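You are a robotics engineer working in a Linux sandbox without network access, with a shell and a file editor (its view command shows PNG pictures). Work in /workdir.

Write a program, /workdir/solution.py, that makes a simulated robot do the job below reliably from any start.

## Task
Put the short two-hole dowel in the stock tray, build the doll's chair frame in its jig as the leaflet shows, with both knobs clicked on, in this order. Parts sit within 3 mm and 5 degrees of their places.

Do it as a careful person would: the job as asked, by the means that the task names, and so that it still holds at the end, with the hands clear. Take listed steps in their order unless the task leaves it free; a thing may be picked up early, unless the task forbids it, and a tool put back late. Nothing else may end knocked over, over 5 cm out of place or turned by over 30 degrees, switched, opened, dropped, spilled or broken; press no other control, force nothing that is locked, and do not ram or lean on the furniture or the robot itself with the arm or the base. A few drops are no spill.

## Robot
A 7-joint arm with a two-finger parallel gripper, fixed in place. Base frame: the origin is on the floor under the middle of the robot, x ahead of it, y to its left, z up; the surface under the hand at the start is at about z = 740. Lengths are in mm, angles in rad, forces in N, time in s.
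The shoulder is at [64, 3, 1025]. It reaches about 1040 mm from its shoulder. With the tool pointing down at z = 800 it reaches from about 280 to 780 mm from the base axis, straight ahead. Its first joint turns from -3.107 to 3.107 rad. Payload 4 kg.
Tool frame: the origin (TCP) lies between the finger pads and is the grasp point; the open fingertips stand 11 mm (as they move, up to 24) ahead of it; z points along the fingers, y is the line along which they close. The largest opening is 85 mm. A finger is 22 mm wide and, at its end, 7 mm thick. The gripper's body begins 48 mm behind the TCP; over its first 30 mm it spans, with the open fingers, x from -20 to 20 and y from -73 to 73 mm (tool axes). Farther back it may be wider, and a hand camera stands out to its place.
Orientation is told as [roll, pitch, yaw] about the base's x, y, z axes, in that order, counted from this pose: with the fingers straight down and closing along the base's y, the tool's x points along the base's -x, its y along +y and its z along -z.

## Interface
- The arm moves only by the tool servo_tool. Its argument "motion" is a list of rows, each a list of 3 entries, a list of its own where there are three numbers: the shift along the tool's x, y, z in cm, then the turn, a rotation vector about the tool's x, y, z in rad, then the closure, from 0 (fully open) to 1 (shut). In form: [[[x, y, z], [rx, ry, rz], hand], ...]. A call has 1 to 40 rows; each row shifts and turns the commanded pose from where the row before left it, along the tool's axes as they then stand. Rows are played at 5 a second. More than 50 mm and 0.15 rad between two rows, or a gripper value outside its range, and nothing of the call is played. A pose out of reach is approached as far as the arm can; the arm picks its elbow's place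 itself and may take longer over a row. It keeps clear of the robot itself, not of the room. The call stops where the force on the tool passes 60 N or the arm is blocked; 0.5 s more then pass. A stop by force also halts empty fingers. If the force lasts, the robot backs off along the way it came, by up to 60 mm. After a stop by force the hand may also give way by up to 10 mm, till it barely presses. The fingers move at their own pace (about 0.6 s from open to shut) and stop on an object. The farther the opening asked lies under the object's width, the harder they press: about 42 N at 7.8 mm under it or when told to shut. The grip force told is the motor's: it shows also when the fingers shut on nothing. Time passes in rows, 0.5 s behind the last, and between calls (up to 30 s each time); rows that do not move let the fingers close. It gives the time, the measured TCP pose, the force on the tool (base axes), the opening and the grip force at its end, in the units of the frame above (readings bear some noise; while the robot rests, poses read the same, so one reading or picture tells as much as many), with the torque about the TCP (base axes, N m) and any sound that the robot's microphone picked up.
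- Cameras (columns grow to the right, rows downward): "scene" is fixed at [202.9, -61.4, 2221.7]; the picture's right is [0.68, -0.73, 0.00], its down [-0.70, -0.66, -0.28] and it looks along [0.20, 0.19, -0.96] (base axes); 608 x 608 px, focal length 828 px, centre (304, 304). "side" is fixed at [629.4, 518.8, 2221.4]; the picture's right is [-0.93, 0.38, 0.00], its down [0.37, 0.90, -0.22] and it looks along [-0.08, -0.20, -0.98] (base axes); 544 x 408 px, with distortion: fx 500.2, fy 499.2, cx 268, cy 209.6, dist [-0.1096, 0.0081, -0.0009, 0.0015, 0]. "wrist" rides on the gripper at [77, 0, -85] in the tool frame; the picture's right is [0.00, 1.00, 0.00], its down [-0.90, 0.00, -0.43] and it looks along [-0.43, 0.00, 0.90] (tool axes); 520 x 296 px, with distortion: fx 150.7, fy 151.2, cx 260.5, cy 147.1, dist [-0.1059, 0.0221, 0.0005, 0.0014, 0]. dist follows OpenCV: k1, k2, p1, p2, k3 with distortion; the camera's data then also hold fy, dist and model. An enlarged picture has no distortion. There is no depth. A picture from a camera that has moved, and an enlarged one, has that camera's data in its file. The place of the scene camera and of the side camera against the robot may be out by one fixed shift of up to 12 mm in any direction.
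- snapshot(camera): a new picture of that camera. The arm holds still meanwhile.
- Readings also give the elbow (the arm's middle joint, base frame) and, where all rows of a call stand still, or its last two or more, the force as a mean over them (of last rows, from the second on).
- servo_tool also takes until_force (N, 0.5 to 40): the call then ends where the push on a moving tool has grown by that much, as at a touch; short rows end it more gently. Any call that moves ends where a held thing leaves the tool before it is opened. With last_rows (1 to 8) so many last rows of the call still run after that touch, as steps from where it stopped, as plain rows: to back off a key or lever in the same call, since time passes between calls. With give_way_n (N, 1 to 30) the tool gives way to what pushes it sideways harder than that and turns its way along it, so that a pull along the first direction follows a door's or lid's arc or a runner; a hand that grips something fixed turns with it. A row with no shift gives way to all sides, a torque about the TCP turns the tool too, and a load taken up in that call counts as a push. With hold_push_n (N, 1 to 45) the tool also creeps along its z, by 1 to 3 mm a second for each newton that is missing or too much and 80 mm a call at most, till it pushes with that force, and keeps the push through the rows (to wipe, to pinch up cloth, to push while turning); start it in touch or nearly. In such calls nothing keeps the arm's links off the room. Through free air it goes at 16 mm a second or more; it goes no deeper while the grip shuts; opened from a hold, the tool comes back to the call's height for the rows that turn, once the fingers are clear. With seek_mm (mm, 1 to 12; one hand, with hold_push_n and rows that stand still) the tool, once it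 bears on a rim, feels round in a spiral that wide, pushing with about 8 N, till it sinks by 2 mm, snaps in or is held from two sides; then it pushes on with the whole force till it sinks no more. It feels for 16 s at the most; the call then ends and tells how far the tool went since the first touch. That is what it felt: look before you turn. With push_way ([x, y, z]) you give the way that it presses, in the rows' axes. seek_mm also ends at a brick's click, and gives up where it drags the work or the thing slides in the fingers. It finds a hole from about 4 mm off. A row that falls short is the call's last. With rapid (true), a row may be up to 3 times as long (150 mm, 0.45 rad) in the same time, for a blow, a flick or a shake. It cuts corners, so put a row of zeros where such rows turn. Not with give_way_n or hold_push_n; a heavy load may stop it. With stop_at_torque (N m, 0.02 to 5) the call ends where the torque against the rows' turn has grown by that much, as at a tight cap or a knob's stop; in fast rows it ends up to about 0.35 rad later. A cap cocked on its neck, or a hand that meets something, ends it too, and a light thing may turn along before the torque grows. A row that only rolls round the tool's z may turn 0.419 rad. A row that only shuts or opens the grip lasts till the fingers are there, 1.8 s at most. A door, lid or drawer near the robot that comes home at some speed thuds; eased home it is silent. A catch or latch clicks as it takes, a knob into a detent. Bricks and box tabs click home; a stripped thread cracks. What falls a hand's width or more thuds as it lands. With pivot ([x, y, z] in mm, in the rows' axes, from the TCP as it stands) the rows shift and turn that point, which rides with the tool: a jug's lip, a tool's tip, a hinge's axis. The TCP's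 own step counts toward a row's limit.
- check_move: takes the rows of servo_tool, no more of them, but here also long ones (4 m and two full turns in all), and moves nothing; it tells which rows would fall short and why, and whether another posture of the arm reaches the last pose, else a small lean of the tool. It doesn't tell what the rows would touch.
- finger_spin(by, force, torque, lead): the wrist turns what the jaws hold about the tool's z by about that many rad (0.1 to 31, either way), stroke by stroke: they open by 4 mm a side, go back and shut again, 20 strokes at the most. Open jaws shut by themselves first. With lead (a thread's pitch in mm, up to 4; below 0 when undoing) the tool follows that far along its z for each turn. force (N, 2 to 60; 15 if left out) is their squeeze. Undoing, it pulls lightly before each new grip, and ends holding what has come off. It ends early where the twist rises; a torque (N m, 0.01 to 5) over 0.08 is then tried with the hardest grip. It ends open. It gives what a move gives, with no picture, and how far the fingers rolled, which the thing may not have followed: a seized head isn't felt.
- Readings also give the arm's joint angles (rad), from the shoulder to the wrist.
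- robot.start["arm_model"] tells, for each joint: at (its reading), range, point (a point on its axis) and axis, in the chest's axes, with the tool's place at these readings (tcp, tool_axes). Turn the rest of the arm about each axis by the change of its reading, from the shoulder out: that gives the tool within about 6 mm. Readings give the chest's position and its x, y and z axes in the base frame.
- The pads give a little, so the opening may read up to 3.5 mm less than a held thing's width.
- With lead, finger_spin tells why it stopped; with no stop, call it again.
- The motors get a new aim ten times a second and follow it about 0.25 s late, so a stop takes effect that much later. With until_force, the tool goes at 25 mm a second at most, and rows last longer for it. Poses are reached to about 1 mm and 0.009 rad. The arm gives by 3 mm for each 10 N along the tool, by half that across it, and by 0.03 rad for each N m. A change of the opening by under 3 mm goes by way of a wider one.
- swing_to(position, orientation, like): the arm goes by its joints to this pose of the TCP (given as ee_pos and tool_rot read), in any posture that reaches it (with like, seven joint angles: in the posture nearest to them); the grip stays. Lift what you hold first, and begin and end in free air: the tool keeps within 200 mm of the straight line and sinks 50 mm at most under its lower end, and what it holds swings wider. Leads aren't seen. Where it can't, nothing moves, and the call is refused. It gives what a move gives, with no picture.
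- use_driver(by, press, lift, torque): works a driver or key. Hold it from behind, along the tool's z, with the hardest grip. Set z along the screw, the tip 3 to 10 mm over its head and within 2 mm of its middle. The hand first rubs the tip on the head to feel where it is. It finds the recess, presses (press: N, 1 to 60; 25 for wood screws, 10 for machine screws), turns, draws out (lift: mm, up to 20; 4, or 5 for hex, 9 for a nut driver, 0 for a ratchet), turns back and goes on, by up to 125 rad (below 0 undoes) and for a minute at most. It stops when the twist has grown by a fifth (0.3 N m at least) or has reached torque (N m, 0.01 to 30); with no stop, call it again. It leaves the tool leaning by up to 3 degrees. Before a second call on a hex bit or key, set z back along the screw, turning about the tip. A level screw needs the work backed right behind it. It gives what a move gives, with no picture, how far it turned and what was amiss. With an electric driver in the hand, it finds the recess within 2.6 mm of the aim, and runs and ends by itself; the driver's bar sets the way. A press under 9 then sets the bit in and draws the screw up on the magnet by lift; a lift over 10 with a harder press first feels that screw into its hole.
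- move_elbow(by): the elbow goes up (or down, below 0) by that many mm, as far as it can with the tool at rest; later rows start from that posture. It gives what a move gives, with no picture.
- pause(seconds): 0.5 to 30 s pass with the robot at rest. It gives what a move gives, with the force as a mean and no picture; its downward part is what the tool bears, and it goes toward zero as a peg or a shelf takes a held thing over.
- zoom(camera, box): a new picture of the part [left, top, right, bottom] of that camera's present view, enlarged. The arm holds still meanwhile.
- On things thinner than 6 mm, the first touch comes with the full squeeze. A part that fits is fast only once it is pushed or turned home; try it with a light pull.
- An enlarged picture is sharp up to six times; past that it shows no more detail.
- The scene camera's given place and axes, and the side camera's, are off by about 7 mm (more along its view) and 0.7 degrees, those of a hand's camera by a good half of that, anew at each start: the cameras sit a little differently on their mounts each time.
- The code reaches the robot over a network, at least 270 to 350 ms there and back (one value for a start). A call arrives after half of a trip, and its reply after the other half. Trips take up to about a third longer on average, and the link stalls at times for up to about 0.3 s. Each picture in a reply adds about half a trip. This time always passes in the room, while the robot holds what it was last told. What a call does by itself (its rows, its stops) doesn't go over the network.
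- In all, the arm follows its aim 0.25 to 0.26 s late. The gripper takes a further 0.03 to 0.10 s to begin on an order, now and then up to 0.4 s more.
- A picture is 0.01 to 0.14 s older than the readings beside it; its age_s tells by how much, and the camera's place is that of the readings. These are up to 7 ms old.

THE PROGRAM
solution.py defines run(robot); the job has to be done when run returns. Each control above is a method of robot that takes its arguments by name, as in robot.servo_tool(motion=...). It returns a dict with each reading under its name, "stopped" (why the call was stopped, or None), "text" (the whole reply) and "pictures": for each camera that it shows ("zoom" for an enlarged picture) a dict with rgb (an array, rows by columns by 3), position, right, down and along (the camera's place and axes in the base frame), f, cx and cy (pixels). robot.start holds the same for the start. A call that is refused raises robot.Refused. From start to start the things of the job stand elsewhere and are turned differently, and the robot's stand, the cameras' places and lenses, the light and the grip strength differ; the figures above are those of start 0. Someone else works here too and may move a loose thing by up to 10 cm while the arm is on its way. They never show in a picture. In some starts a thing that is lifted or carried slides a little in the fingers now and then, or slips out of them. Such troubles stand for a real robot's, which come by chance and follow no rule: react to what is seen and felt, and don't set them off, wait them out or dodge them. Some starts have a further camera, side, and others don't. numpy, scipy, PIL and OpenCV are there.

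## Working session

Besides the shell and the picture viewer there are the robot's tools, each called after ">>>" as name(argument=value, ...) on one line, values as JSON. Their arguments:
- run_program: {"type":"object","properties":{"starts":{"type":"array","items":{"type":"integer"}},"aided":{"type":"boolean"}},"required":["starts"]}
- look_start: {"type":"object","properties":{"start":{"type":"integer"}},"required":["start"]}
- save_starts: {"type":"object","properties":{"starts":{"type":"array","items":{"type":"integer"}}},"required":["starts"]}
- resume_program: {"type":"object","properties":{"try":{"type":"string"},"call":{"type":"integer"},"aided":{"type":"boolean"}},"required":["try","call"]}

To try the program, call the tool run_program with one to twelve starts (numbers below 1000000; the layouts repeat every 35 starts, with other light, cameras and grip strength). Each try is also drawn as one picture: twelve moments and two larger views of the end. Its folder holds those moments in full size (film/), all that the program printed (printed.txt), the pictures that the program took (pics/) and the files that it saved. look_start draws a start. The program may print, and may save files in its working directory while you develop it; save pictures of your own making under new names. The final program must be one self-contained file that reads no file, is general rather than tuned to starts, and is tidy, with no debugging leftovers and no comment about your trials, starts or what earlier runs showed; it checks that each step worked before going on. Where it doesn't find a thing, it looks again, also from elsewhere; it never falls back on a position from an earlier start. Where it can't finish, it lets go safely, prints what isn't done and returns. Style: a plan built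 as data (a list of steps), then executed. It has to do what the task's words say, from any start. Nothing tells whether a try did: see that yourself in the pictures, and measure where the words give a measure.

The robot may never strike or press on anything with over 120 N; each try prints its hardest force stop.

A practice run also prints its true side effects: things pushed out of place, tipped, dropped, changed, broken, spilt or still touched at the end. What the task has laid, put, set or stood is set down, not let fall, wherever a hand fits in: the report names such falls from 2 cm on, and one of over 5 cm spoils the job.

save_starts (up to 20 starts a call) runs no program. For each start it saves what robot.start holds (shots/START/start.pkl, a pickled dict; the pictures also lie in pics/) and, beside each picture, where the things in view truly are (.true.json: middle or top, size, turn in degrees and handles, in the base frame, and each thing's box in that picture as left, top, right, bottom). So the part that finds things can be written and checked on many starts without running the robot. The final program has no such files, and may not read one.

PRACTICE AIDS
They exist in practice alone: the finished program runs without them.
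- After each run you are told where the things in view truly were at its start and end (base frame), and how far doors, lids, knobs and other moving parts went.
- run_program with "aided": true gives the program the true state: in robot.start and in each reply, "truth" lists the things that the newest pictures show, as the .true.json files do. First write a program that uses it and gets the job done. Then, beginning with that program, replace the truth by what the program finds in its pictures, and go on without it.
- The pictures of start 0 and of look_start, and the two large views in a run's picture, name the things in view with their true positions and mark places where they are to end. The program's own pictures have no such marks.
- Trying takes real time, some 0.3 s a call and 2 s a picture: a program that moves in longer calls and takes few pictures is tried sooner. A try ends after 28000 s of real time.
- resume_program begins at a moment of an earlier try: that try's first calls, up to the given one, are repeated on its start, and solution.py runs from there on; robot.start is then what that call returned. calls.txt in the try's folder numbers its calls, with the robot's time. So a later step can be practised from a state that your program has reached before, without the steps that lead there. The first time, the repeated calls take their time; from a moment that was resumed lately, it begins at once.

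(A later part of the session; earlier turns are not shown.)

```bash
cd /workdir && cat src/00_head.py src/10_kin.py src/20_room.py src/30_arm.py
```

```text
"""Puts the two-hole dowel in the stock tray and builds the doll's chair frame in its jig.

The hand camera surveys the table and is calibrated on the jig. The job is a list of steps (PLAN).
Each step finds its part afresh, chooses a clear grip, measures the part in the fingers and checks
the result. Lengths are in mm, angles in rad.
"""
from dataclasses import dataclass, field, replace
from itertools import islice, product

import cv2
import numpy as np
from scipy import ndimage
from scipy.optimize import least_squares
from scipy.spatial.transform import Rotation

UP = np.array([0.0, 0.0, 1.0])
DEG = np.pi / 180


class Trouble(Exception):
    """Something did not go as planned."""


# ---------------------------------------------------------------- geometry

def unit(v):
    v = np.asarray(v, float)
    return v / np.linalg.norm(v, axis=-1, keepdims=True)


def length(v):
    return np.linalg.norm(v, axis=-1)


def turn(rotvec):
    return Rotation.from_rotvec(rotvec).as_matrix()


def rotvec_of(matrix):
    return Rotation.from_matrix(matrix).as_rotvec()


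def level(azimuth):
    return np.array([np.cos(azimuth), np.sin(azimuth), 0.0])


def azimuth_of(v):
    return np.arctan2(v[1], v[0])


def angle_between(a, b):
    return np.arccos(np.clip(unit(a) @ unit(b), -1, 1))


def frame_on(z, x=None):
    """A right-handed frame with this z axis and its x axis as near to x as can be."""
    z = unit(z)
    x = np.eye(3)[np.argmin(np.abs(z))] if x is None else x
    y = unit(np.cross(z, x))
    return np.column_stack([np.cross(y, z), y, z])


def hand_frame(azimuth, tilt):
    """Fingers tilted from straight down towards the azimuth; the camera is on that side too."""
    out = level(azimuth)
    return frame_on(np.sin(tilt) * out - np.cos(tilt) * UP, np.cos(tilt) * out + np.sin(tilt) * UP)


@dataclass
class Pose:
    p: np.ndarray
    R: np.ndarray

    def __matmul__(self, other):
        return Pose(self.p + self.R @ other.p, self.R @ other.R)

    def inverse(self):
        return Pose(-self.R.T @ self.p, self.R.T)

    def place(self, local):
        return self.p + np.asarray(local) @ self.R.T

    def local(self, points):
        return (np.asarray(points) - self.p) @ self.R

    def shifted(self, by):
        return Pose(self.p + by, self.R)

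    def swung(self, point, rotvec):
        return Pose(point, turn(rotvec)) @ self.shifted(-point)

    def towards(self, other, share):
        swing = rotvec_of(self.R.T @ other.R)
        return Pose(self.p + share * (other.p - self.p), self.R @ turn(share * swing))

    @property
    def axis(self):
        return self.R[:, 2]


END_FOR_END = Pose(np.zeros(3), np.diag([1.0, -1.0, -1.0]))


# ---------------------------------------------------------------- the arm's kinematics

class Kinematics:
    """Forward and inverse kinematics of many postures at once, from the robot's own arm model."""

    def __init__(self, start):
        model = start["arm_model"]
        chest = Pose(np.array(start["chest position"]), np.array(start["chest axes"]).T)
        self.points = chest.place(model["point"])
        self.axes = unit(np.array(model["axis"]) @ chest.R.T)
        self.limits = np.array(model["range"])
        self.tool = chest @ Pose(np.array(model["tcp"]), np.array(model["tool_axes"]).T)
        links = [Pose(p[0], R[0]) for p, R in self._links(-np.array([model["at"]]))]
        self.points = np.array([link.place(p) for link, p in zip(links, self.points)])
        self.axes = np.array([link.R @ a for link, a in zip(links, self.axes)])
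        self.tool = links[-1] @ self.tool
        self.shoulder = np.append(self.points[0, :2], self.points[1, 2])
        self.upper_arm, self.forearm = np.diff(self.points[[1, 3, 5], 2])
        self.reach = self.upper_arm + self.forearm
        self.wrist_in_tool = self.tool.local(self.points[5])

    def _links(self, q):
        p, R = np.zeros((len(q), 3)), np.tile(np.eye(3), (len(q), 1, 1))
        for point, axis, angle in zip(self.points, self.axes, q.T):
            step = turn(angle[:, None] * axis)
            p = p + np.einsum("nij,nj->ni", R, point - step @ point)
            R = R @ step
            yield p, R

    def forward(self, q):
        """The tool's places and axes, and the elbow's places."""
        links = list(self._links(q))
        p, R = links[-1]
        return p + R @ self.tool.p, R @ self.tool.R, links[3][0] + links[3][1] @ self.points[3]

    def inverse(self, p, R, swivel, flip):
        """Elbow-up postures with the third joint at swivel and the wrist bent to the side flip."""
        wrist = p + R @ self.wrist_in_tool
        aim = wrist - self.shoulder
        a, b = self.upper_arm, self.forearm
        for _ in range(5):
            q4 = np.arccos(np.clip((length(aim) ** 2 - a * a - b * b) / (2 * a * b), -1, 1))
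            x, y, z = b * np.sin(q4) * np.cos(swivel), -b * np.sin(q4) * np.sin(swivel), a + b * np.cos(q4)
            q2 = np.arccos(np.clip(aim[:, 2] / np.hypot(x, z), -1, 1)) - np.arctan2(x, z)
            q1 = np.arctan2(aim[:, 1], aim[:, 0]) - np.arctan2(y, x * np.cos(q2) + z * np.sin(q2))
            q = np.column_stack([q1, q2, np.broadcast_to(swivel, q1.shape), q4])
            shift, forearm = list(self._links(q))[-1]
            miss = wrist - shift - forearm @ self.points[5]
            aim = aim + miss
        M = forearm.transpose(0, 2, 1) @ R @ self.tool.R.T
        q = np.column_stack([q, -np.arctan2(flip * M[:, 1, 2], flip * M[:, 0, 2]),
                             flip * np.arccos(np.clip(M[:, 2, 2], -1, 1)),
                             -np.arctan2(flip * M[:, 2, 1], -flip * M[:, 2, 0])])
        q[length(miss) > 3] = np.nan
        return q

    def slack(self, q):
        """How far each posture is from a joint's end, a stretched elbow and a straight wrist."""
        ends = np.minimum(q - self.limits[:, 0], self.limits[:, 1] - q).min(-1)
        return np.nan_to_num(np.minimum(ends, np.minimum(q[..., 3] - 0.15, np.abs(q[..., 5]))), nan=-1)


# ---------------------------------------------------------------- solids and the hand's shape

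@dataclass
class Block:
    """A convex solid: the points on the inner side of all its planes."""
    normals: np.ndarray
    offsets: np.ndarray

    @classmethod
    def box(cls, pose, low, high):
        normals = np.vstack([pose.R.T, -pose.R.T])
        return cls(normals, normals @ pose.p + np.concatenate([high, np.negative(low)]))

    def cut(self, point, normal):
        return Block(np.vstack([self.normals, normal]), np.append(self.offsets, point @ normal))

    def distance(self, points):
        return (points @ self.normals.T - self.offsets).max(-1)


@dataclass
class Drum:
    """A cylinder about the pose's z axis."""
    pose: Pose
    radius: float
    low: float
    high: float

    def distance(self, points):
        x, y, z = np.moveaxis(self.pose.local(points), -1, 0)
        side, end = np.hypot(x, y) - self.radius, np.maximum(z - self.high, self.low - z)
        return np.where((side > 0) & (end > 0), np.hypot(side, end), np.maximum(side, end))


def half_space(point, outward):
    return Block(np.array([outward]), np.array([point @ outward]))


MAX_OPENING = 85.0


def fingertip(opening):
    """How far the fingertips stand ahead of the TCP."""
    return 24 - 57 * (1 - np.sqrt(1 - ((opening / 2 - 6.7) / 57) ** 2))


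def finger_boxes(opening):
    """Pad, finger and knuckle of both fingers, as pairs of corners in tool axes."""
    y, tip = opening / 2, fingertip(opening)
    boxes = [((-11, y, tip - 38), (11, y + 7, tip)),
             ((-8, y + 7, tip - 40), (8, y + 14, tip - 7)),
             ((-18, y + 1.5, tip - 56), (18, y + 31, tip - 39))]
    return boxes + [((a[0], -b[1], a[2]), (b[0], -a[1], b[2])) for a, b in boxes]


def box_skin(low, high, spacing, radius):
    ticks = [np.linspace(a, b, int(np.ceil((b - a) / spacing)) + 1) for a, b in zip(low, high)]
    points = np.array(list(product(*ticks)))
    points = points[(np.isclose(points, low) | np.isclose(points, high)).any(1)]
    return np.column_stack([points, np.full(len(points), radius)])


HAND_BODY = np.vstack([
    box_skin((-19, -38, -103), (19, 38, -48), 13, 3),
    box_skin((-56, -17, -122), (-33, 17, -83), 12, 3),
    box_skin((64, -15, -117), (100, 15, -82), 12, 3),
    box_skin((36, -45, -167), (78, 45, -137), 15, 4),
    [(50, 0, -110, 12), (0, 0, -122, 43), (0, 0, -150, 44), (0, 0, -180, 44), (0, 0, -215, 48),
     (0, 0, -250, 58), (0, 0, -280, 68), (0, 0, -310, 72)]])


def hand_skin(opening):
    """Balls (x, y, z, radius) that outline the hand in tool axes."""
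    knuckle, crank = np.array([opening / 2 + 25, fingertip(opening) - 48]), np.array([63, -80])
    links = [(x, side * y, z, 8) for y, z in np.linspace(knuckle, crank, 6)
             for x in (-8, 8) for side in (-1, 1)]
    return np.vstack([box_skin(low, high, 11, 0) for low, high in finger_boxes(opening)]
                     + [links, HAND_BODY])


def way_out(R):
    """The steepest way up in the plane of the pads: open fingers come and go along it."""
    return unit(UP - R[..., 2:, 1] * R[..., 1])


def clearance(p, R, skin, solids):
    """For each pose (p, R), the least distance between the skin and the solids."""
    points = p[:, None] + skin[:, :3] @ R.transpose(0, 2, 1)
    reach = (length(skin[:, :3]) + skin[:, 3]).max() + 60
    least = np.full(len(p), 60.0)
    for solid in solids:
        near = solid.distance(p) < reach
        if near.any():
            least[near] = np.minimum(least[near], (solid.distance(points[near]) - skin[:, 3]).min(1))
    return least


# ---------------------------------------------------------------- moving the arm

DOWNWARD = np.diag([-1.0, 1.0, -1.0])
SWIVELS = (0.0, 0.5, -0.5, 1.0, -1.0)
JOINT_SLACK = 0.16
JOINT_WEIGHTS = np.array([1.5, 1.5, 1.0, 1.0, 0.6, 0.8, 0.5])
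LINK_RADIUS = 65.0
TRAVEL_MARGIN = 22.0
EFFORT = 0.25  # the cost of one rad of weighted joint travel


class Arm:
    """The robot's motions, and the postures that make them possible."""

    def __init__(self, robot):
        self.robot = robot
        self.kin = Kinematics(robot.start)
        self.closure = 0.0
        self.sounds = []
        self._note(robot.start)
        self._take_aim()

    def _note(self, reply):
        self.reply = reply
        self.pose = Pose(np.array(reply["ee_pos"]),
                         Rotation.from_euler("xyz", reply["tool_rot"]).as_matrix() @ DOWNWARD)
        self.q = np.array(reply["joint angles"])
        self.opening = reply["grip_width"]
        self.sounds.append(str(reply.get("heard", "")))
        return reply

    def _take_aim(self, afresh=True):
        """Estimates the commanded pose, which the tool reaches only roughly, as a mean of readings."""
        self.readings = 1 if afresh else self.readings + 1
        self.aim = self.pose if afresh else self.aim.towards(self.pose, 1 / self.readings)

    @property
    def force(self):
        return np.array(self.reply.get("mean force", self.reply["ft_force"]))

    def _path(self, goals, step, arc=0.1):
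        """Rows that lead in straight lines through the goals, by step mm and arc rad at most."""
        rows = []
        for start, goal in zip([self.aim, *goals], goals):
            swing = rotvec_of(start.R.T @ goal.R)
            count = int(np.ceil(max(1, length(goal.p - start.p) / step, length(swing) / arc)))
            shift = (goal.p - start.p) / count / 10
            rows += [[(shift @ start.R @ turn(swing * i / count)).tolist(), (swing / count).tolist(), self.closure]
                     for i in range(count)]
        return rows

    def _still(self, count):
        return [[[0, 0, 0], [0, 0, 0], self.closure]] * count

    def servo(self, rows, **options):
        """Plays the rows, and tells why they were stopped, if they were."""
        for first in range(0, len(rows), 40):
            try:
                self._note(self.robot.servo_tool(motion=rows[first:first + 40], **options))
            except self.robot.Refused as why:
                raise Trouble("a move was refused: %s" % why)
            if self.reply["stopped"]:
                self._take_aim()
                return self.reply["stopped"]
            for shift, swing, _ in rows[first:first + 40]:
                self.aim = self.aim @ Pose(10 * np.array(shift), turn(swing))
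        return None

    def rest(self, rows=3):
        return self.servo(self._still(rows))

    def grip(self, opening):
        self.closure = float(np.clip(1 - opening / MAX_OPENING, 0, 1))
        return self.servo(self._still(2))

    def move(self, *goals, step=30.0):
        """Straight lines through free air."""
        if self.servo(self._path(goals, step) + self._still(2)):
            raise Trouble("a move was stopped: %s" % self.reply["stopped"])
        if length(self.pose.p - goals[-1].p) > 6:
            self._take_aim()
            raise Trouble("a move fell short")
        self._take_aim(afresh=False)

    def rock(self, point, axis, angle):
        """Swings the tool to and fro about an axis through the point, less and less."""
        swings = [self.aim.swung(point, share * angle * axis) for share in (1, -1, 0.5, -0.25, 0)]
        self.servo(self._path(swings, 30, 0.03))

    def feel(self, *goals, force, step):
        """Moves through the goals until the push has grown by force; tells whether it touched."""
        return bool(self.servo(self._path(goals, step), until_force=force))

    def postures(self, p, R):
        """For each path (a row of places p and axes R): its smoothest postures on either side of the wrist.

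        Returns the path's index, the postures along it and a cost, for all that the arm can follow.
        """
        found = []
        for flip in (1, -1):
            q = np.array([self.kin.inverse(p.reshape(-1, 3), R.reshape(-1, 3, 3), swivel, flip)
                          for swivel in SWIVELS]).reshape(len(SWIVELS), *p.shape[:2], 7)
            slack = self.kin.slack(q).min(-1)
            jump = np.nan_to_num(np.abs(np.diff(q, axis=2)), nan=9).max((2, 3), initial=0)
            cost = 3 * np.maximum(0, 0.6 - slack) + 0.6 * np.abs(SWIVELS)[:, None]
            cost[(slack < JOINT_SLACK) | (jump > 0.9)] = np.inf
            found += [(index, q[best, index], cost[best, index])
                      for index, best in enumerate(cost.argmin(0)) if np.isfinite(cost[best, index])]
        return found

    def effort(self, q, since=None):
        return length((q - (self.q if since is None else since)) * JOINT_WEIGHTS)

    def forearm_room(self, q, solids):
        """In each of the postures, the forearm's clearance from the solids and the hand's from the robot."""
        p, R, elbow = self.kin.forward(q)
        wrist = p + R @ self.kin.wrist_in_tool
        forearm = np.linspace(wrist, elbow, 5, axis=1)
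        links = np.min([solid.distance(forearm).min(1) for solid in solids], axis=0) - LINK_RADIUS
        body = np.min(length(np.linspace(p, wrist, 4, axis=1)[..., :2] - self.kin.shoulder[:2]), axis=1) - 150
        return np.minimum(links, body)

    def room(self, q, skin, solids):
        """The clearance of hand, load and forearm in each of the postures."""
        p, R, _ = self.kin.forward(q)
        return np.minimum(clearance(p, R, skin, solids), self.forearm_room(q, solids))

    def edge_away(self, skin, solids):
        """Shifts the hand out of a tight spot, on a straight line that brings it close to nothing else."""
        steps = np.arange(-60, 61, 20)
        shifts = np.array(list(product(steps, steps, (0, 30, 60))))
        p = self.aim.p + shifts[:, None] * np.linspace(0, 1, 5)[:, None]
        R = np.broadcast_to(self.aim.R, (*p.shape, 3))
        rooms = np.array([clearance(p.reshape(-1, 3), R.reshape(-1, 3, 3), skin, [solid]).reshape(p.shape[:2])
                          for solid in solids])
        safe = (rooms.min(2) >= np.minimum(rooms[..., 0] - 0.5, 8)).all(0)
        gain = np.minimum(rooms[..., -1], TRAVEL_MARGIN + 5).min(0) - length(shifts) / 10
        options = [index for index, _, _ in self.postures(p, R) if safe[index]]
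        if options:
            self.move(self.aim.shifted(shifts[max(options, key=gain.__getitem__)]), step=12)

    def _sweep(self, a, b):
        ends = self.kin.forward(np.array([a, b]))[0]
        count = int(max(length(ends[1] - ends[0]) / 25, np.abs(b - a).max() / 0.08)) + 3
        return np.linspace(a, b, count)

    def _above(self, q):
        """This posture raised at the shoulder or straight up by various amounts, each with a cost."""
        heights = np.array([70, 150, 230])
        p, R, _ = self.kin.forward(np.tile(q, (len(heights), 1)))
        lifted = self.kin.inverse(p + heights[:, None] * UP, R, q[2], np.sign(q[5]))
        return ([(q - angle * np.sign(q[1]) * np.eye(7)[1], 0.3 + angle) for angle in (0.12, 0.25, 0.4, 0.6)]
                + [(other, 0.3 + height / 450) for other, height in zip(lifted, heights)
                   if self.kin.slack(other) > JOINT_SLACK / 2 and np.abs(other - q).max() < 0.9])

    def route(self, goal, skin, solids):
        """Postures that lead to the goal posture, by way of raised ones as far as the room needs."""
        def room(a, b):
            return self.room(self._sweep(a, b), skin, solids).min()

        def exits(q, margin):
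            least = min(margin, room(q, q) - 2)
            return [(q, 0, least)] * bool(least >= 8) + [
                (other, cost, margin) for other, cost in self._above(q) if room(q, other) >= least]

        for margin in (TRAVEL_MARGIN, 10):
            pairs = product(exits(self.q, margin), exits(goal, margin))
            for (a, up, least_a), (b, down, least_b) in sorted(pairs, key=lambda pair: pair[0][1] + pair[1][1]):
                if room(a, b) >= min(least_a, least_b):
                    return [q for q, used in ((a, up), (b, down), (goal, True)) if used]
        return None

    def swing(self, route, goal):
        """Follows a route to the goal pose in hops short enough to stay near it; False if one is refused."""
        pending = list(route)
        while pending:
            p, R, _ = self.kin.forward(self._sweep(self.q, pending[0]))
            off_line = length(p - np.linspace(p[0], p[-1], len(p))).max()
            if off_line > 150 or p[:, 2].min() < min(p[0, 2], p[-1, 2]) - 35:
                pending.insert(0, (self.q + pending[0]) / 2)
                continue
            q = pending.pop(0)
            hop = Pose(p[-1], R[-1]) if pending else goal
            try:
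                self._note(self.robot.swing_to(
                    position=hop.p.tolist(), like=q.tolist(),
                    orientation=Rotation.from_matrix(hop.R @ DOWNWARD).as_euler("xyz").tolist()))
            except self.robot.Refused:
                return False
            self._take_aim()
            if self.reply["stopped"]:
                raise Trouble("a swing was stopped: %s" % self.reply["stopped"])
        return True
```

```bash
cd /workdir && cat src/40_shapes.py src/50_vision.py
```

```text
# ---------------------------------------------------------------- what the things look like

TABLE_Z = 740.0
TABLE_DEPTH = (660.0, 740.0)
SOCKET_X = 88.0
OUTER_HOLE_X = 119.0
JIG_HALF, JIG_HEIGHT = (124.8, 35.0), 26.0
SOCKET_FLOOR = 6.0
RAIL_RADIUS, RAIL_HALF = 12.5, 140.0
ROD_RADIUS, ROD_HALF, ROD_FOOT = 6.0, 101.0, 26.0
BORE_RADIUS = 6.6
KNOB_RADIUS, KNOB_BORE = 11.0, 12.0
RACK_TOP = 12.0
TRAY_HALF, TRAY_HEIGHT, TRAY_FLOOR, TRAY_WALL = (165.0, 40.0), 30.0, 5.0, 7.0
CIRCLE = np.linspace(0, 2 * np.pi, 48, endpoint=False)


@dataclass(eq=False)
class Shape:
    """A thing in its own axes. Round things have their axis along z."""
    name: str
    colour: str
    hulls: list  # convex pieces, each as its corner points
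    marks: list = field(default_factory=list)  # (closed curve, the way it faces, +1 if bright inside)
    radius: float = 0.0
    half: float = 0.0


def ring(radius, z, x=0.0, y=0.0):
    return np.column_stack([x + radius * np.cos(CIRCLE), y + radius * np.sin(CIRCLE), np.full(len(CIRCLE), z)])


def turned(radius, low, high, bevel=0.0):
    return np.vstack([ring(radius - bevel, low), ring(radius, low + bevel),
                      ring(radius, high - bevel), ring(radius - bevel, high)])


def corners(low, high):
    return np.array(list(product(*zip(low, high))), float)


def rounded(low, high, radius):
    ball = np.array([way for way in product((-1, 0, 1), repeat=3) if any(way)])
    return (corners(np.add(low, radius), np.subtract(high, radius))[:, None] + radius * unit(ball)).reshape(-1, 3)


def bore_mouths(half, radius=BORE_RADIUS):
    return [(ring(radius, side * half), side * UP, -1) for side in (1, -1)]


def cross_holes(places):
    """The mouths of holes drilled along x through a rail."""
    y, z = BORE_RADIUS * np.cos(CIRCLE), BORE_RADIUS * np.sin(CIRCLE)
    return [(np.column_stack([side * np.sqrt(RAIL_RADIUS ** 2 - y * y), y, z + end * place]),
             np.array([side, 0, 0]), -1) for place in places for end in (1, -1) for side in (1, -1)]


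def bead(name, colour):
    barrel = np.vstack([ring(13 - 3.9 * z * z, 11 * z) for z in np.linspace(-1, 1, 11)])
    return Shape(name, colour, [barrel], bore_mouths(11), 13, 11)


BAR = Shape("rail or dowel", "pale", [turned(RAIL_RADIUS, -RAIL_HALF, RAIL_HALF, 1)], [], RAIL_RADIUS, RAIL_HALF)
RAIL = replace(BAR, name="rail", marks=cross_holes([SOCKET_X, OUTER_HOLE_X]))
DOWEL = replace(BAR, name="dowel", marks=cross_holes([SOCKET_X]))
ROD = Shape("rod", "pale", [turned(KNOB_RADIUS, -ROD_HALF, ROD_FOOT - ROD_HALF, 1.5),
                            turned(ROD_RADIUS, ROD_FOOT - ROD_HALF, ROD_HALF, 1.5)], [], ROD_RADIUS, ROD_HALF)
ROD_TIP = Shape("rod's tip", "pale", [turned(ROD_RADIUS, 2 * ROD_HALF - 35, 2 * ROD_HALF, 1.5)])
ORANGE_BEAD, GREEN_BEAD = bead("orange bead", "orange"), bead("green bead", "green")
SLEEVE = Shape("sleeve", "pale", [turned(12, -34, 34, 0.5)], bore_mouths(34, 6.8), 12, 34)
KNOB = Shape("knob", "pale", [turned(KNOB_RADIUS, -12, 12, 0.8)], bore_mouths(12)[1:], KNOB_RADIUS, 12)
JIG = Shape("jig", "brown", [corners((-JIG_HALF[0], -JIG_HALF[1], 0), (*JIG_HALF, JIG_HEIGHT))],
            [(ring(11.25, JIG_HEIGHT, x), UP, -1) for x in (-SOCKET_X, SOCKET_X)]
            + [(ring(4.2, JIG_HEIGHT, x, y), UP, 1) for x in (-50, 50) for y in (-22, 22)])
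TRAY = Shape("tray", "teal", [rounded((-TRAY_HALF[0], -TRAY_HALF[1], 0), (*TRAY_HALF, TRAY_HEIGHT), 4)])
RACK = Shape("rack", "ochre", [corners((x - 7, -124, 0), (x + 7, 124, 17)) for x in (-55, 55)]
             + [corners((-48, -6, 0), (48, 6, 6))])
LEAFLET = Shape("leaflet", "pale", [np.array([(x, y, z) for x in (-210, 210)
                                              for y, z in ((0, 0), (153, 265), (193, 0))], float)])


@dataclass(eq=False)
class Thing:
    shape: Shape
    pose: Pose
    fixed: bool = False  # built in, or put away

    def solids(self):
        if self.shape.radius:
            return [Drum(self.pose, length(hull[:, :2]).max(), hull[:, 2].min(), hull[:, 2].max())
                    for hull in self.shape.hulls]
        if self.shape is TRAY:
            x, y = TRAY_HALF
            return [Block.box(self.pose, low, high) for low, high in (
                ((-x, -y, 0), (x, y, TRAY_FLOOR)),
                ((-x, -y, 0), (x, TRAY_WALL - y, TRAY_HEIGHT)), ((-x, y - TRAY_WALL, 0), (x, y, TRAY_HEIGHT)),
                ((-x, -y, 0), (TRAY_WALL - x, y, TRAY_HEIGHT)), ((x - TRAY_WALL, -y, 0), (x, y, TRAY_HEIGHT)))]
        blocks = [Block.box(self.pose, hull.min(0), hull.max(0)) for hull in self.shape.hulls]
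        if self.shape is LEAFLET:
            return [blocks[0].cut(self.pose.p, self.pose.R @ unit([0, -265, 153]))]
        return blocks

    def distance(self, points):
        return np.min([solid.distance(points) for solid in self.solids()], axis=0)

    def skin(self):
        """Balls (x, y, z, radius) that fill a round thing."""
        return np.array([(*self.pose.place((0, 0, z)), drum.radius + 1) for drum in self.solids()
                         for z in np.arange(drum.low + drum.radius, drum.high, drum.radius).clip(
                             max=drum.high - 0.8 * drum.radius)])


# ---------------------------------------------------------------- pictures

NEAREST = 15.0  # what is nearer to the camera is left out


def ramp(value, zero, one):
    return np.clip((value - zero) / (one - zero), 0, 1)


class View:
    """An undistorted picture, the camera's pose (right, down, along) and what the hand hides."""

    def __init__(self, picture, tool, opening, mount):
        self.rgb, self.tool, self.opening = picture["rgb"], tool, opening
        self.f, self.centre = picture["f"], np.array([picture["cx"], picture["cy"]]) - 0.5
        self.light = cv2.GaussianBlur(self.rgb.astype(np.float32) + 8, (0, 0), 0.6)
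        self.colours = {}
        self.mount_camera(mount)

    def mount_camera(self, mount):
        self.camera = self.tool @ mount
        hulls = [corners(*box) for box in finger_boxes(self.opening) + [((-20, -73, -100), (20, 73, -51))]]
        hulls += [np.vstack([hulls[knuckle], corners((-14, 20 * side, -60), (14, 73 * side, -52))])
                  for knuckle, side in ((2, 1), (5, -1))]
        self.hidden = self.cover([self.tool.place(hull) for hull in hulls], 1.0)

    def project(self, points):
        local = self.camera.local(points)
        return self.f * local[..., :2] / np.maximum(local[..., 2:], 1) + self.centre

    def depth(self, points):
        return self.camera.local(points)[..., 2]

    def ahead(self, hull):
        """Points that span the part of a convex solid which is in front of the camera."""
        depth = self.depth(hull) - NEAREST
        front, back = depth > 0, depth <= 0
        share = depth[front, None] / (depth[front, None] - depth[back])
        cuts = hull[front, None] + share[..., None] * (hull[back] - hull[front, None])
        return np.vstack([hull[front], cuts.reshape(-1, 3)])

    def cover(self, hulls, margin):
        """The pixels that these convex solids cover, widened by the margin in mm."""
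        mask = np.zeros(self.rgb.shape[:2], np.uint8)
        for hull in filter(len, map(self.ahead, hulls)):
            outline = cv2.convexHull(self.project(hull).clip(-3e4, 3e4).round().astype(np.int32))
            cv2.fillConvexPoly(mask, outline, 1)
            cv2.polylines(mask, [outline], True, 1, int(min(1 + 2 * margin * self.f / self.depth(hull).max(), 60)))
        return mask

    def read(self, image, pixels, outside=0.0):
        grid = np.asarray(pixels, np.float32).clip(-9, 9999).reshape(-1, pixels.shape[-2], 2)
        values = cv2.remap(image, grid, None, cv2.INTER_LINEAR, borderValue=(outside,) * 4)
        return values.reshape(pixels.shape[:-1] + image.shape[2:])

    def sees(self, pixels, hidden):
        return self.read(np.float32(hidden), pixels, outside=1.0) < 0.01

    def learn_colours(self, table_points, hidden):
        """Sorts the pixels by how their colour differs from the table's."""
        pixels = self.project(table_points)
        logs = np.log(self.light - 4)
        samples = self.read(logs, pixels)[self.sees(pixels, hidden)]
        if len(samples) < 30:
            raise Trouble("the table is not in the picture")
        brightness = samples.mean(1)
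        relative = logs - np.median(samples[brightness < np.percentile(brightness, 25) + 0.3], axis=0)
        red, green, blue = np.moveaxis(relative, -1, 0)
        warm, yellow, light = red - green, green - blue, relative.max(-1)
        self.colours = {
            "dark": ramp(light, 0.5, 0.3) * ramp(np.hypot(warm, yellow), 0.24, 0.16),
            "pale": ramp(light, 0.3, 0.6) * ramp(warm, 0.27, 0.19) * ramp(warm, -0.2, -0.1) * ramp(yellow, 0.42, 0.3),
            "brown": ramp(warm, 0.14, 0.2) * ramp(warm, 0.55, 0.45) * ramp(yellow - warm, 0.12, 0.04),
            "ochre": ramp(yellow, 0.18, 0.26) * ramp(warm, 0.05, 0.12) * ramp(yellow - warm, 0, 0.06),
            "orange": ramp(warm, 0.3, 0.45) * ramp(yellow, 0.15, 0.3),
            "green": ramp(warm, 0, -0.12) * ramp(yellow, 0.1, 0.22),
            "teal": ramp(warm, -0.2, -0.35) * ramp(yellow, 0.2, 0.1)}


# ---------------------------------------------------------------- measuring: fitting outlines to edges

def along_polygon(points, pixels, size, most):
    """Evenly spread points of a closed polygon in a picture of this size, with its outward normals."""
    sides = np.roll(pixels, -1, 0) - pixels
    sizes = np.maximum(length(sides), 1e-6)
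    run = np.append(0, np.cumsum(sizes))
    count = int(max(run[-1] / 3, 16))
    wanted = (np.arange(count) + 0.5) / count * run[-1]
    index = np.searchsorted(run, wanted) - 1
    share = ((wanted - run[index]) / sizes[index])[:, None]
    shown = np.flatnonzero((np.abs((pixels[index] + share * sides[index]) / size - 0.5) < 0.5).all(1))
    shown = shown[np.linspace(0, len(shown) - 1, min(len(shown), most)).astype(int)]
    index, share = index[shown], share[shown]
    area = np.sum(pixels[:, 0] * sides[:, 1] - pixels[:, 1] * sides[:, 0])
    normals = np.sign(area) * sides[index, ::-1] * [1, -1] / sizes[index, None]
    return points[index], np.roll(points, -1, 0)[index], share, normals


def outline(view, shape, pose):
    """Points of the shape's visible edges in its own axes, their normals and their polarity."""
    def picture_of(curve):
        return view.project(pose.place(curve)).astype(np.float32)

    def sampled(curve, polarity, most):
        a, b, share, normals = along_polygon(curve, picture_of(curve), view.rgb.shape[1::-1], most)
        weight = share * view.depth(pose.place(a))[:, None]
        points = a + (b - a) * weight / (weight + (1 - share) * view.depth(pose.place(b))[:, None])
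        return np.column_stack([points, normals, np.full(len(points), polarity)])

    def inside(samples, curves, margin):
        return np.array([any(cv2.pointPolygonTest(polygon, tuple(pixel), True) >= margin for polygon in curves)
                         for pixel in picture_of(samples[:, :3])], bool)

    hulls = [pose.local(view.ahead(pose.place(hull))) for hull in shape.hulls]
    rims = [hull[cv2.convexHull(picture_of(hull), returnPoints=False)[:, 0]] for hull in hulls if len(hull) > 3]
    found = [np.zeros((0, 6))]
    for rim in rims:
        samples = sampled(rim, 0, 240)
        found.append(samples[~inside(samples, [picture_of(other) for other in rims if other is not rim], -1)])
    eye = pose.local(view.camera.p)
    marks = [(curve, unit(eye - curve.mean(0)) @ facing, polarity) for curve, facing, polarity in shape.marks
             if view.depth(pose.place(curve)).min() > NEAREST]
    near = [picture_of(curve) for curve, facing, _ in marks if facing > 0.45]
    for curve, facing, polarity in marks:
        if facing > 0.45:
            found.append(sampled(curve, polarity, 60))
        elif facing < -0.85 and near:  # a bore's far mouth shows through the near one
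            samples = sampled(curve, 0, 60)
            found.append(samples[inside(samples, near, 4)])
    found = np.vstack(found)
    return found[:, :3], found[:, 3:5], found[:, 5]


def edges(view, shape, pose, reach, hidden):
    """The outline's points and normals, and the nearest edges: place, distinctness, +1 if bright inside."""
    points, normals, polarity = outline(view, shape, pose)
    if not len(points):
        return points, normals, normals, polarity, polarity
    pixels = view.project(pose.place(points))
    span = max(2.0, reach * view.f / np.median(view.depth(pose.place(points))))
    offsets = np.arange(-np.ceil(2 * span) - 2, np.ceil(2 * span) + 3) / 2
    scans = pixels[:, None] + offsets[:, None] * normals[:, None]
    free = view.sees(scans, hidden)
    if shape in (TRAY, RACK):
        tones = view.read(3 * view.colours[shape.colour], scans)[..., None]
    else:
        tones = view.read(view.light, scans, outside=128.0)
        tones /= 2 * np.sqrt(tones.mean((1, 2), keepdims=True))
        tones += 1.5 * (tones - tones.mean(2, keepdims=True))  # differences of hue count for more
    change = tones[:, 2:] - tones[:, :-2]
    strength = length(change) * (free[:, 2:] & free[:, :-2])
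    darkens = change.sum(-1) < 0
    strength *= np.where(polarity[:, None] == 0, np.where(darkens, 1, 0.6), darkens == (polarity[:, None] > 0))
    before, here, after = strength[:, :-2], strength[:, 1:-1], strength[:, 2:]
    score = here * (here >= before) * (here > after) * np.exp(-0.5 * (offsets[2:-2] / span) ** 2)
    pick = np.arange(len(points)), score.argmax(1)
    bend = np.minimum(before[pick] + after[pick] - 2 * here[pick], -1e-6)
    shift = offsets[2:-2][pick[1]] + 0.25 * ((before[pick] - after[pick]) / bend).clip(-1, 1)
    middle = len(offsets) // 2
    seen = free[:, middle - 3:middle + 4].all(1)
    return (points[seen], normals[seen], (pixels + shift[:, None] * normals)[seen],
            ramp(score[pick], 0.3, 1.2)[seen], np.where(darkens[:, 1:-1][pick], 1.0, -1.0)[seen])


@dataclass
class Fit:
    pose: Pose
    support: float  # the share of the visible outline that lies on edges
    count: int


def fit(views, shape, pose, spread, reach=6.0, axes=np.eye(3), hidden=None):
    """Moves the shape until its outline lies on the pictures' edges.

    spread: how far it may be expected to shift along and turn about the columns of axes.
    What is bright may also look swollen in each view, by a fraction of a pixel.
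    """
    hidden = hidden or [view.hidden for view in views]
    swells = [np.hypot(0.5, 0.2 * view.f / length(pose.p - view.camera.p)) for view in views]
    spread = np.append(np.maximum(spread, 1e-5), swells)
    moved = np.zeros(len(spread))
    for window in np.geomspace(reach, min(reach, 0.7), 6):
        found = [edges(view, shape, pose, window, mask) for view, mask in zip(views, hidden)]
        if sum(len(points) for points, *_ in found) < 10:
            return Fit(pose, 0.0, 0)
        for _ in range(3):
            rows, misses, weights, agree = [], [], [], []
            for number, (view, (points, normals, targets, distinct, bright)) in enumerate(zip(views, found)):
                world = pose.place(points)
                local = view.camera.local(world)
                scale = view.f / local[:, 2]
                push = np.column_stack([normals, -np.sum(normals * local[:, :2], 1) / local[:, 2]])
                push = scale[:, None] * push @ view.camera.R.T
                swell = bright[:, None] * np.eye(len(views))[number]
                miss = np.sum(normals * (targets - view.project(world)), 1) - swell @ moved[6:]
                tolerance = np.maximum(0.35 * window * scale, 0.8)
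                rows.append(np.hstack([push @ axes, np.cross(world - pose.p, push) @ axes, swell]))
                misses.append(miss)
                weights.append(distinct / (1 + (miss / tolerance) ** 2) ** 2 / (2 * tolerance) ** 2)
                agree.append((distinct > 0.3) & (np.abs(miss) < np.maximum(0.7 * scale, 1.3)))
            rows, misses, weights = np.vstack(rows), np.concatenate(misses), np.concatenate(weights)
            step = np.linalg.solve(rows.T * weights @ rows + np.diag(spread ** -2),
                                   rows.T * weights @ misses - moved / spread ** 2)
            moved += step
            pose = Pose(pose.p + axes @ step[:3], turn(axes @ step[3:6]) @ pose.R)
    agree = np.concatenate(agree)
    return Fit(pose, agree.mean(), len(agree))


# ---------------------------------------------------------------- finding: searching maps of the table

@dataclass
class Table:
    pose: Pose  # its middle, with x to the right and y away from the robot
    half: np.ndarray

    def grid(self, height, cell):
        x, y = np.meshgrid(*(np.arange(-h, h, cell) for h in self.half))
        return self.pose.place(np.stack([x, y, np.full(x.shape, height)], -1))

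    def around(self, point, half):
        return Table(Pose(np.append(point[:2], self.pose.p[2]), self.pose.R), np.array([half, half], float))

    def carries(self, points, margin):
        return (np.abs(self.pose.local(points)[..., :2]) < self.half - margin).all(-1)

    def walls(self):
        """Whatever stands at the table's sides and back, taken as walls."""
        return [half_space(self.pose.place(side * (*self.half, 0)), -self.pose.R @ side)
                for side in np.array([(1, 0, 0), (-1, 0, 0), (0, 1, 0)])]


def colour_map(views, hidden, colour, grid, unseen):
    """How much of the colour the views show at each grid point."""
    total, count = np.zeros(grid.shape[:2]), np.zeros(grid.shape[:2])
    for view, mask in zip(views, hidden):
        pixels = view.project(grid)
        weight = view.sees(pixels, mask) * unit(view.camera.p - grid)[..., 2] ** 2
        total += weight * view.read(view.colours[colour], pixels)
        count += weight
    return np.float32((total + 1e-6 * unseen) / (count + 1e-6))


def rims(view, grid):
    """Where the table's dark surface ends, going right, back, left and forward from the grid's middle."""
    pixels, band = view.project(grid), 3
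    picture = view.read(np.dstack([np.log(view.light), view.colours["dark"]]), pixels)
    seen = view.sees(pixels, view.hidden)
    for quarter in range(4):
        part, known = (np.rot90(image, quarter)[:, len(grid) // 2:] for image in (picture, seen))
        inner, outer = part[:, :-band], part[:, band:]
        step = ramp(length(outer[..., :3] - inner[..., :3]), 0.2, 0.5) * known[:, :-band] * known[:, band:]
        dark_beyond = ndimage.uniform_filter1d(part[..., 3] * known, 16, axis=1, origin=-8)[:, band:]
        yield step * inner[..., 3] * (1 - 0.8 * dark_beyond)


def find_table(views, near, base):
    """The table's top, by the long straight rims round a point on it."""
    cell = 5.0

    def rectangle(azimuth):
        area = Table(Pose(near, frame_on(UP, level(azimuth))), np.array([900.001, 900.001]))
        grid = area.grid(0, cell)
        profiles = np.max([list(rims(view, grid)) for view in views], axis=0).sum(1)
        profiles[:, :12] = 0
        runs = (np.arange(profiles.shape[1]) + 1.5) * cell
        depths = runs[:, None] + runs
        pairs = (np.sqrt(profiles[1][:, None] + 3) * np.sqrt(profiles[3] + 3)
                 * (depths > TABLE_DEPTH[0]) * (depths < TABLE_DEPTH[1]))
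        back, front = runs[list(np.unravel_index(pairs.argmax(), pairs.shape))]
        right, left = runs[profiles[::2].argmax(1)]
        middle = area.pose.place(((right - left) / 2, (back - front) / 2, 0))
        size = np.array([right + left, back + front])
        return profiles[::2].max(1).sum() + 2 * pairs.max(), Table(Pose(middle, area.pose.R), size / 2)

    azimuth = azimuth_of(near - base) - np.pi / 2
    for offsets in (np.arange(-45, 46, 3), np.arange(-2, 2.1, 0.5)):
        azimuth = max(azimuth + offsets * DEG, key=lambda a: rectangle(a)[0])
    return rectangle(azimuth)[1]


def find_leaflet(views, table):
    """The leaflet, by its foot: a straight rim of its width, dark in front and pale behind."""
    cell = 4.0
    grid, hidden = table.grid(0, cell), [view.hidden for view in views]
    pale = colour_map(views, hidden, "pale", grid, 0.0)
    window = Table(Pose(np.zeros(3), table.pose.R), np.array([260.001, 260.001])).grid(0, cell)
    options = []
    for azimuth in azimuth_of(table.pose.R[:, 0]) + np.arange(-30, 31, 2) * DEG:
        x, y, _ = np.moveaxis(standing(azimuth).local(window), -1, 0)
        board = (np.abs(x) < 210) & (y > 0) & (y < 30)
        border = (np.abs(x) < 240) & (y > -16) & (y < 12) & ~board
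        score = cv2.filter2D(pale, -1, np.float32(board / board.sum() - border / border.sum()))
        options.append((score.max(), standing(azimuth).shifted(grid.reshape(-1, 3)[score.argmax()])))
    score, pose = max(options, key=lambda option: option[0])
    return pose if score > 0.4 else None


def find_holes(views, hidden, pose):
    """Tells a rail from the dowel by its holes; returns the shape and its pose with x along them."""
    rolls = np.arange(0, 360, 4) * DEG
    places = np.array([SOCKET_X, -SOCKET_X, OUTER_HOLE_X, -OUTER_HOLE_X])
    spots = np.array([(0, 0), (0.33, 0), (-0.33, 0), (0, 4), (0, -4), (0, 13), (0, -13)])
    angle, z = np.broadcast_arrays(rolls[:, None, None] + spots[:, 0], places[:, None] + spots[:, 1])
    normals = np.stack([np.cos(angle), np.sin(angle), 0 * z], -1)
    points = pose.place(RAIL_RADIUS * normals + z[..., None] * UP)
    total, count = np.zeros(z.shape[:2]), np.zeros(z.shape[:2])
    for view, mask in zip(views, hidden):
        pixels = view.project(points)
        facing = np.sum(unit(view.camera.p - points) * (normals @ pose.R.T), -1)[..., 0]
        weight = view.sees(pixels, mask).all(-1) * ramp(facing, 0.35, 0.7) * view.f / length(view.camera.p - pose.p)
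        tones = view.read(view.light[..., 0], pixels) + 1
        total += weight * (1 - tones[..., :5].mean(-1) / tones[..., 5:].min(-1)).clip(0)
        count += weight
    total, count = (sums.reshape(2, -1, 2, 2).sum((0, 3)) for sums in (total, count))
    inner, outer = (total / (count + 0.1)).T
    best = ndimage.uniform_filter1d(inner + outer, 3, mode="wrap").argmax()
    if inner[best] < 0.2:
        return BAR, pose
    return RAIL if outer[best] > 0.4 * inner[best] else DOWEL, Pose(pose.p, pose.R @ turn(rolls[best] * UP))


def lying(azimuth, height):
    """A round thing's pose above a table point, lying along the azimuth with its x axis up."""
    return Pose(height * UP, frame_on(level(azimuth), UP))


def standing(azimuth=0.0, height=0.0):
    return Pose(height * UP, frame_on(UP, level(azimuth)))


def search(views, hidden, table, shape, stances, heights, count):
    """The best places for the shape in any of the stances, judged by level cuts through it."""
    extent = length(np.vstack(shape.hulls)).max()
    cell = 2.0 if extent < 50 else 3.0 if shape.radius else 4.0
    maps = [colour_map(views, hidden, shape.colour, table.grid(height, cell), 0.3) - 0.3 for height in heights]
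    size = int((extent + 12) / cell)
    window = Table(Pose(np.zeros(3), table.pose.R), np.array([size * cell] * 2) + 1e-3)
    best, which = np.full(maps[0].shape, -1.0), np.zeros(maps[0].shape, int)
    for number, stance in enumerate(stances):
        cuts = []
        for height, amount in zip(heights, maps):
            inside = ndimage.binary_fill_holes(Thing(shape, stance).distance(window.grid(height, cell)) <= 0)
            gap = ndimage.distance_transform_edt(~inside) * cell
            border = (gap > 3) & (gap < 9)
            kernel = np.float32(inside / inside.sum() - 0.8 * border / border.sum())
            cuts.append(cv2.filter2D(amount, -1, kernel, borderType=cv2.BORDER_CONSTANT))
        score = (np.min(cuts, axis=0) + np.mean(cuts, axis=0)) / 2
        which[score > best] = number
        best = np.maximum(best, score)
    peaks = np.argwhere((best == ndimage.maximum_filter(best, 15)) & (best > 0.15))
    peaks = peaks[np.argsort(-best[tuple(peaks.T)])][:count]
    places = table.grid(0, cell)
    return [(best[y, x], stances[which[y, x]].shifted(places[y, x])) for y, x in peaks]


def resting_ways(shape):
    """Groups of stances in which the shape may be found, each with the heights to cut it at."""
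    half_turn = np.arange(0, 180, 3) * DEG
    if shape in (JIG, TRAY, RACK):
        return [([standing(azimuth) for azimuth in half_turn], [shape.hulls[0][:, 2].max() - 5])]
    if shape.half > 100:
        azimuths = np.arange(0, 360, 3) * DEG if shape is ROD else half_turn
        return [([lying(azimuth, height) for azimuth in azimuths], [height])
                for height in (max(shape.radius, 9), RACK_TOP + shape.radius)]
    ways = [([standing(0, shape.half)], shape.half * np.array([0.5, 1.5]))]
    if shape is SLEEVE:
        ways.append(([lying(azimuth, shape.radius) for azimuth in half_turn[::4]], [shape.radius]))
    return ways


def refit(views, hidden, shape, pose, reach, rise=None):
    """Fits a resting thing that may be off by about reach, and by about rise in height."""
    rise = reach / 2 if rise is None else rise
    if shape.radius and abs(pose.axis[2]) < 0.9:
        yaw = 0.1 if shape.half > 100 else 0.3
        spread = (rise, reach, reach, yaw, rise / shape.half, 0.2)
        return fit(views, shape, pose, np.array(spread), reach, frame_on(pose.axis, UP), hidden)
    spread = (reach, reach, rise, 0, 0, 0) if shape.radius else (reach, reach, 0, 0, 0, 0.05)
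    return fit(views, shape, pose, np.array(spread), reach, np.eye(3), hidden)


def fit_held(views, shape, pose):
    """Fits a thing between the pads. It is taken to have slid or swung only if that fits clearly better."""
    axes = frame_on(pose.axis, -np.cross(views[0].tool.R[:, 1], pose.axis))
    steady = fit(views, shape, pose, np.array([0.4, 0.3, 0.6, 0.003, 0.006, 0.08]), 1.5, axes)
    if steady.support > 0.93:
        return steady
    starts = [Pose(pose.p + slide * pose.axis + sag * axes[:, 0], turn(swing * axes[:, 1]) @ pose.R)
              for slide, sag, swing in [(0, 0, 0), (0, 5, 0), (0, -5, 0), (0, 0, 0.12), (0, 0, -0.12)]
              + [(slide, 0, 0) for slide in (5, -5, 11, -11, 18, -18)]]
    loose = np.array([2.5, 0.3, 4, 0.003, 0.06, 0.15])
    moved = max((fit(views, shape, start, loose, 4, axes) for start in starts),
                key=lambda found: found.count * (found.support - 0.4))
    return moved if moved.support > steady.support + 0.06 else steady


def colour_share(views, hidden, shape, pose):
    """How much of the shape's visible silhouette has its colour, and that silhouette's area in mm2."""
    amount = seen = 0.0
    for view, mask in zip(views, hidden):
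        inside = view.cover([pose.place(hull) for hull in shape.hulls], 0) > mask
        scale = (view.depth(pose.p) / view.f) ** 2
        amount += view.colours[shape.colour][inside].sum() * scale
        seen += inside.sum() * scale
    return amount / max(seen, 1), seen


def rides_along(before, after, points, hidden):
    """Whether what lay at these points has kept its place in the picture rather than on the table."""
    here, there = before.project(points), after.project(points)
    seen = before.sees(here, hidden) & after.sees(there, hidden)
    riding, resting = (np.abs(after.read(after.light, pixels) - before.read(before.light, here))[seen].sum()
                       for pixels in (here, there))
    return riding < resting


def alternatives(shape, pose):
    """The poses that a rough one may stand for: long parts slid along, short ones tumbled."""
    if shape.half > 100:
        return [pose.shifted(slide * pose.axis) for slide in (0, -12, 12)]
    if not 0 < shape.half < 20:
        return [pose]
    azimuths = np.arange(0, 360 if shape is KNOB else 180, 30) * DEG
    foot = pose.p - shape.half * UP
    return ([pose] + [lying(azimuth, shape.radius).shifted(foot) for azimuth in azimuths]
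            + [pose @ END_FOR_END] * (shape is KNOB))


def at_rest(views, hidden, table, shape, pose):
    """The pose made exact in height and lean, if it is nearly that of a thing on the table or the rack."""
    if not shape.radius:
        return pose
    upright = abs(pose.axis[2]) > 0.9
    rests = [shape.half] if upright else [RACK_TOP + shape.radius] + [shape.radius] * (shape is not ROD)
    for height in table.pose.p[2] + np.array(rests):
        if abs(pose.p[2] - height) + (0 if upright else abs(pose.axis[2]) * shape.half) < 3.5:
            axis = UP * pose.axis if upright else pose.axis * (1 - UP)
            exact = Pose(np.append(pose.p[:2], height), frame_on(axis, pose.R[:, 0]))
            return refit(views, hidden, shape, exact, 3, rise=0).pose
    return pose


def locate(views, hidden, table, area, shape):
    """The pose of the best match for the shape in an area of the table, or None."""
    top = table.grid(0, 10).reshape(-1, 3)
    elsewhere = [mask | (1 - view.cover([top], 0)) for view, mask in zip(views, hidden)]
    best, least = None, 1.2
    for stances, heights in resting_ways(shape):
        for score, rough in search(views, elsewhere, area, shape, stances, heights, 3 if shape.radius else 1):
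            if score + 1 <= least and shape is not RACK:
                break
            if shape is JIG:
                return rough if score > 0.3 else None
            if shape is RACK:
                return refit(views, hidden, shape, rough, 6).pose
            matches = [refit(views, hidden, shape, refit(views, hidden, shape, pose, 9).pose, 4)
                       for pose in alternatives(shape, rough)]
            match = max(matches, key=lambda option: option.count * (option.support - 0.6))
            if (score + match.support > least and match.count > 14 and match.support > 0.6
                    and colour_share(views, hidden, shape, match.pose)[0] > 0.4):
                best, least = match.pose, score + match.support
    return best and at_rest(views, hidden, table, shape, best)
```

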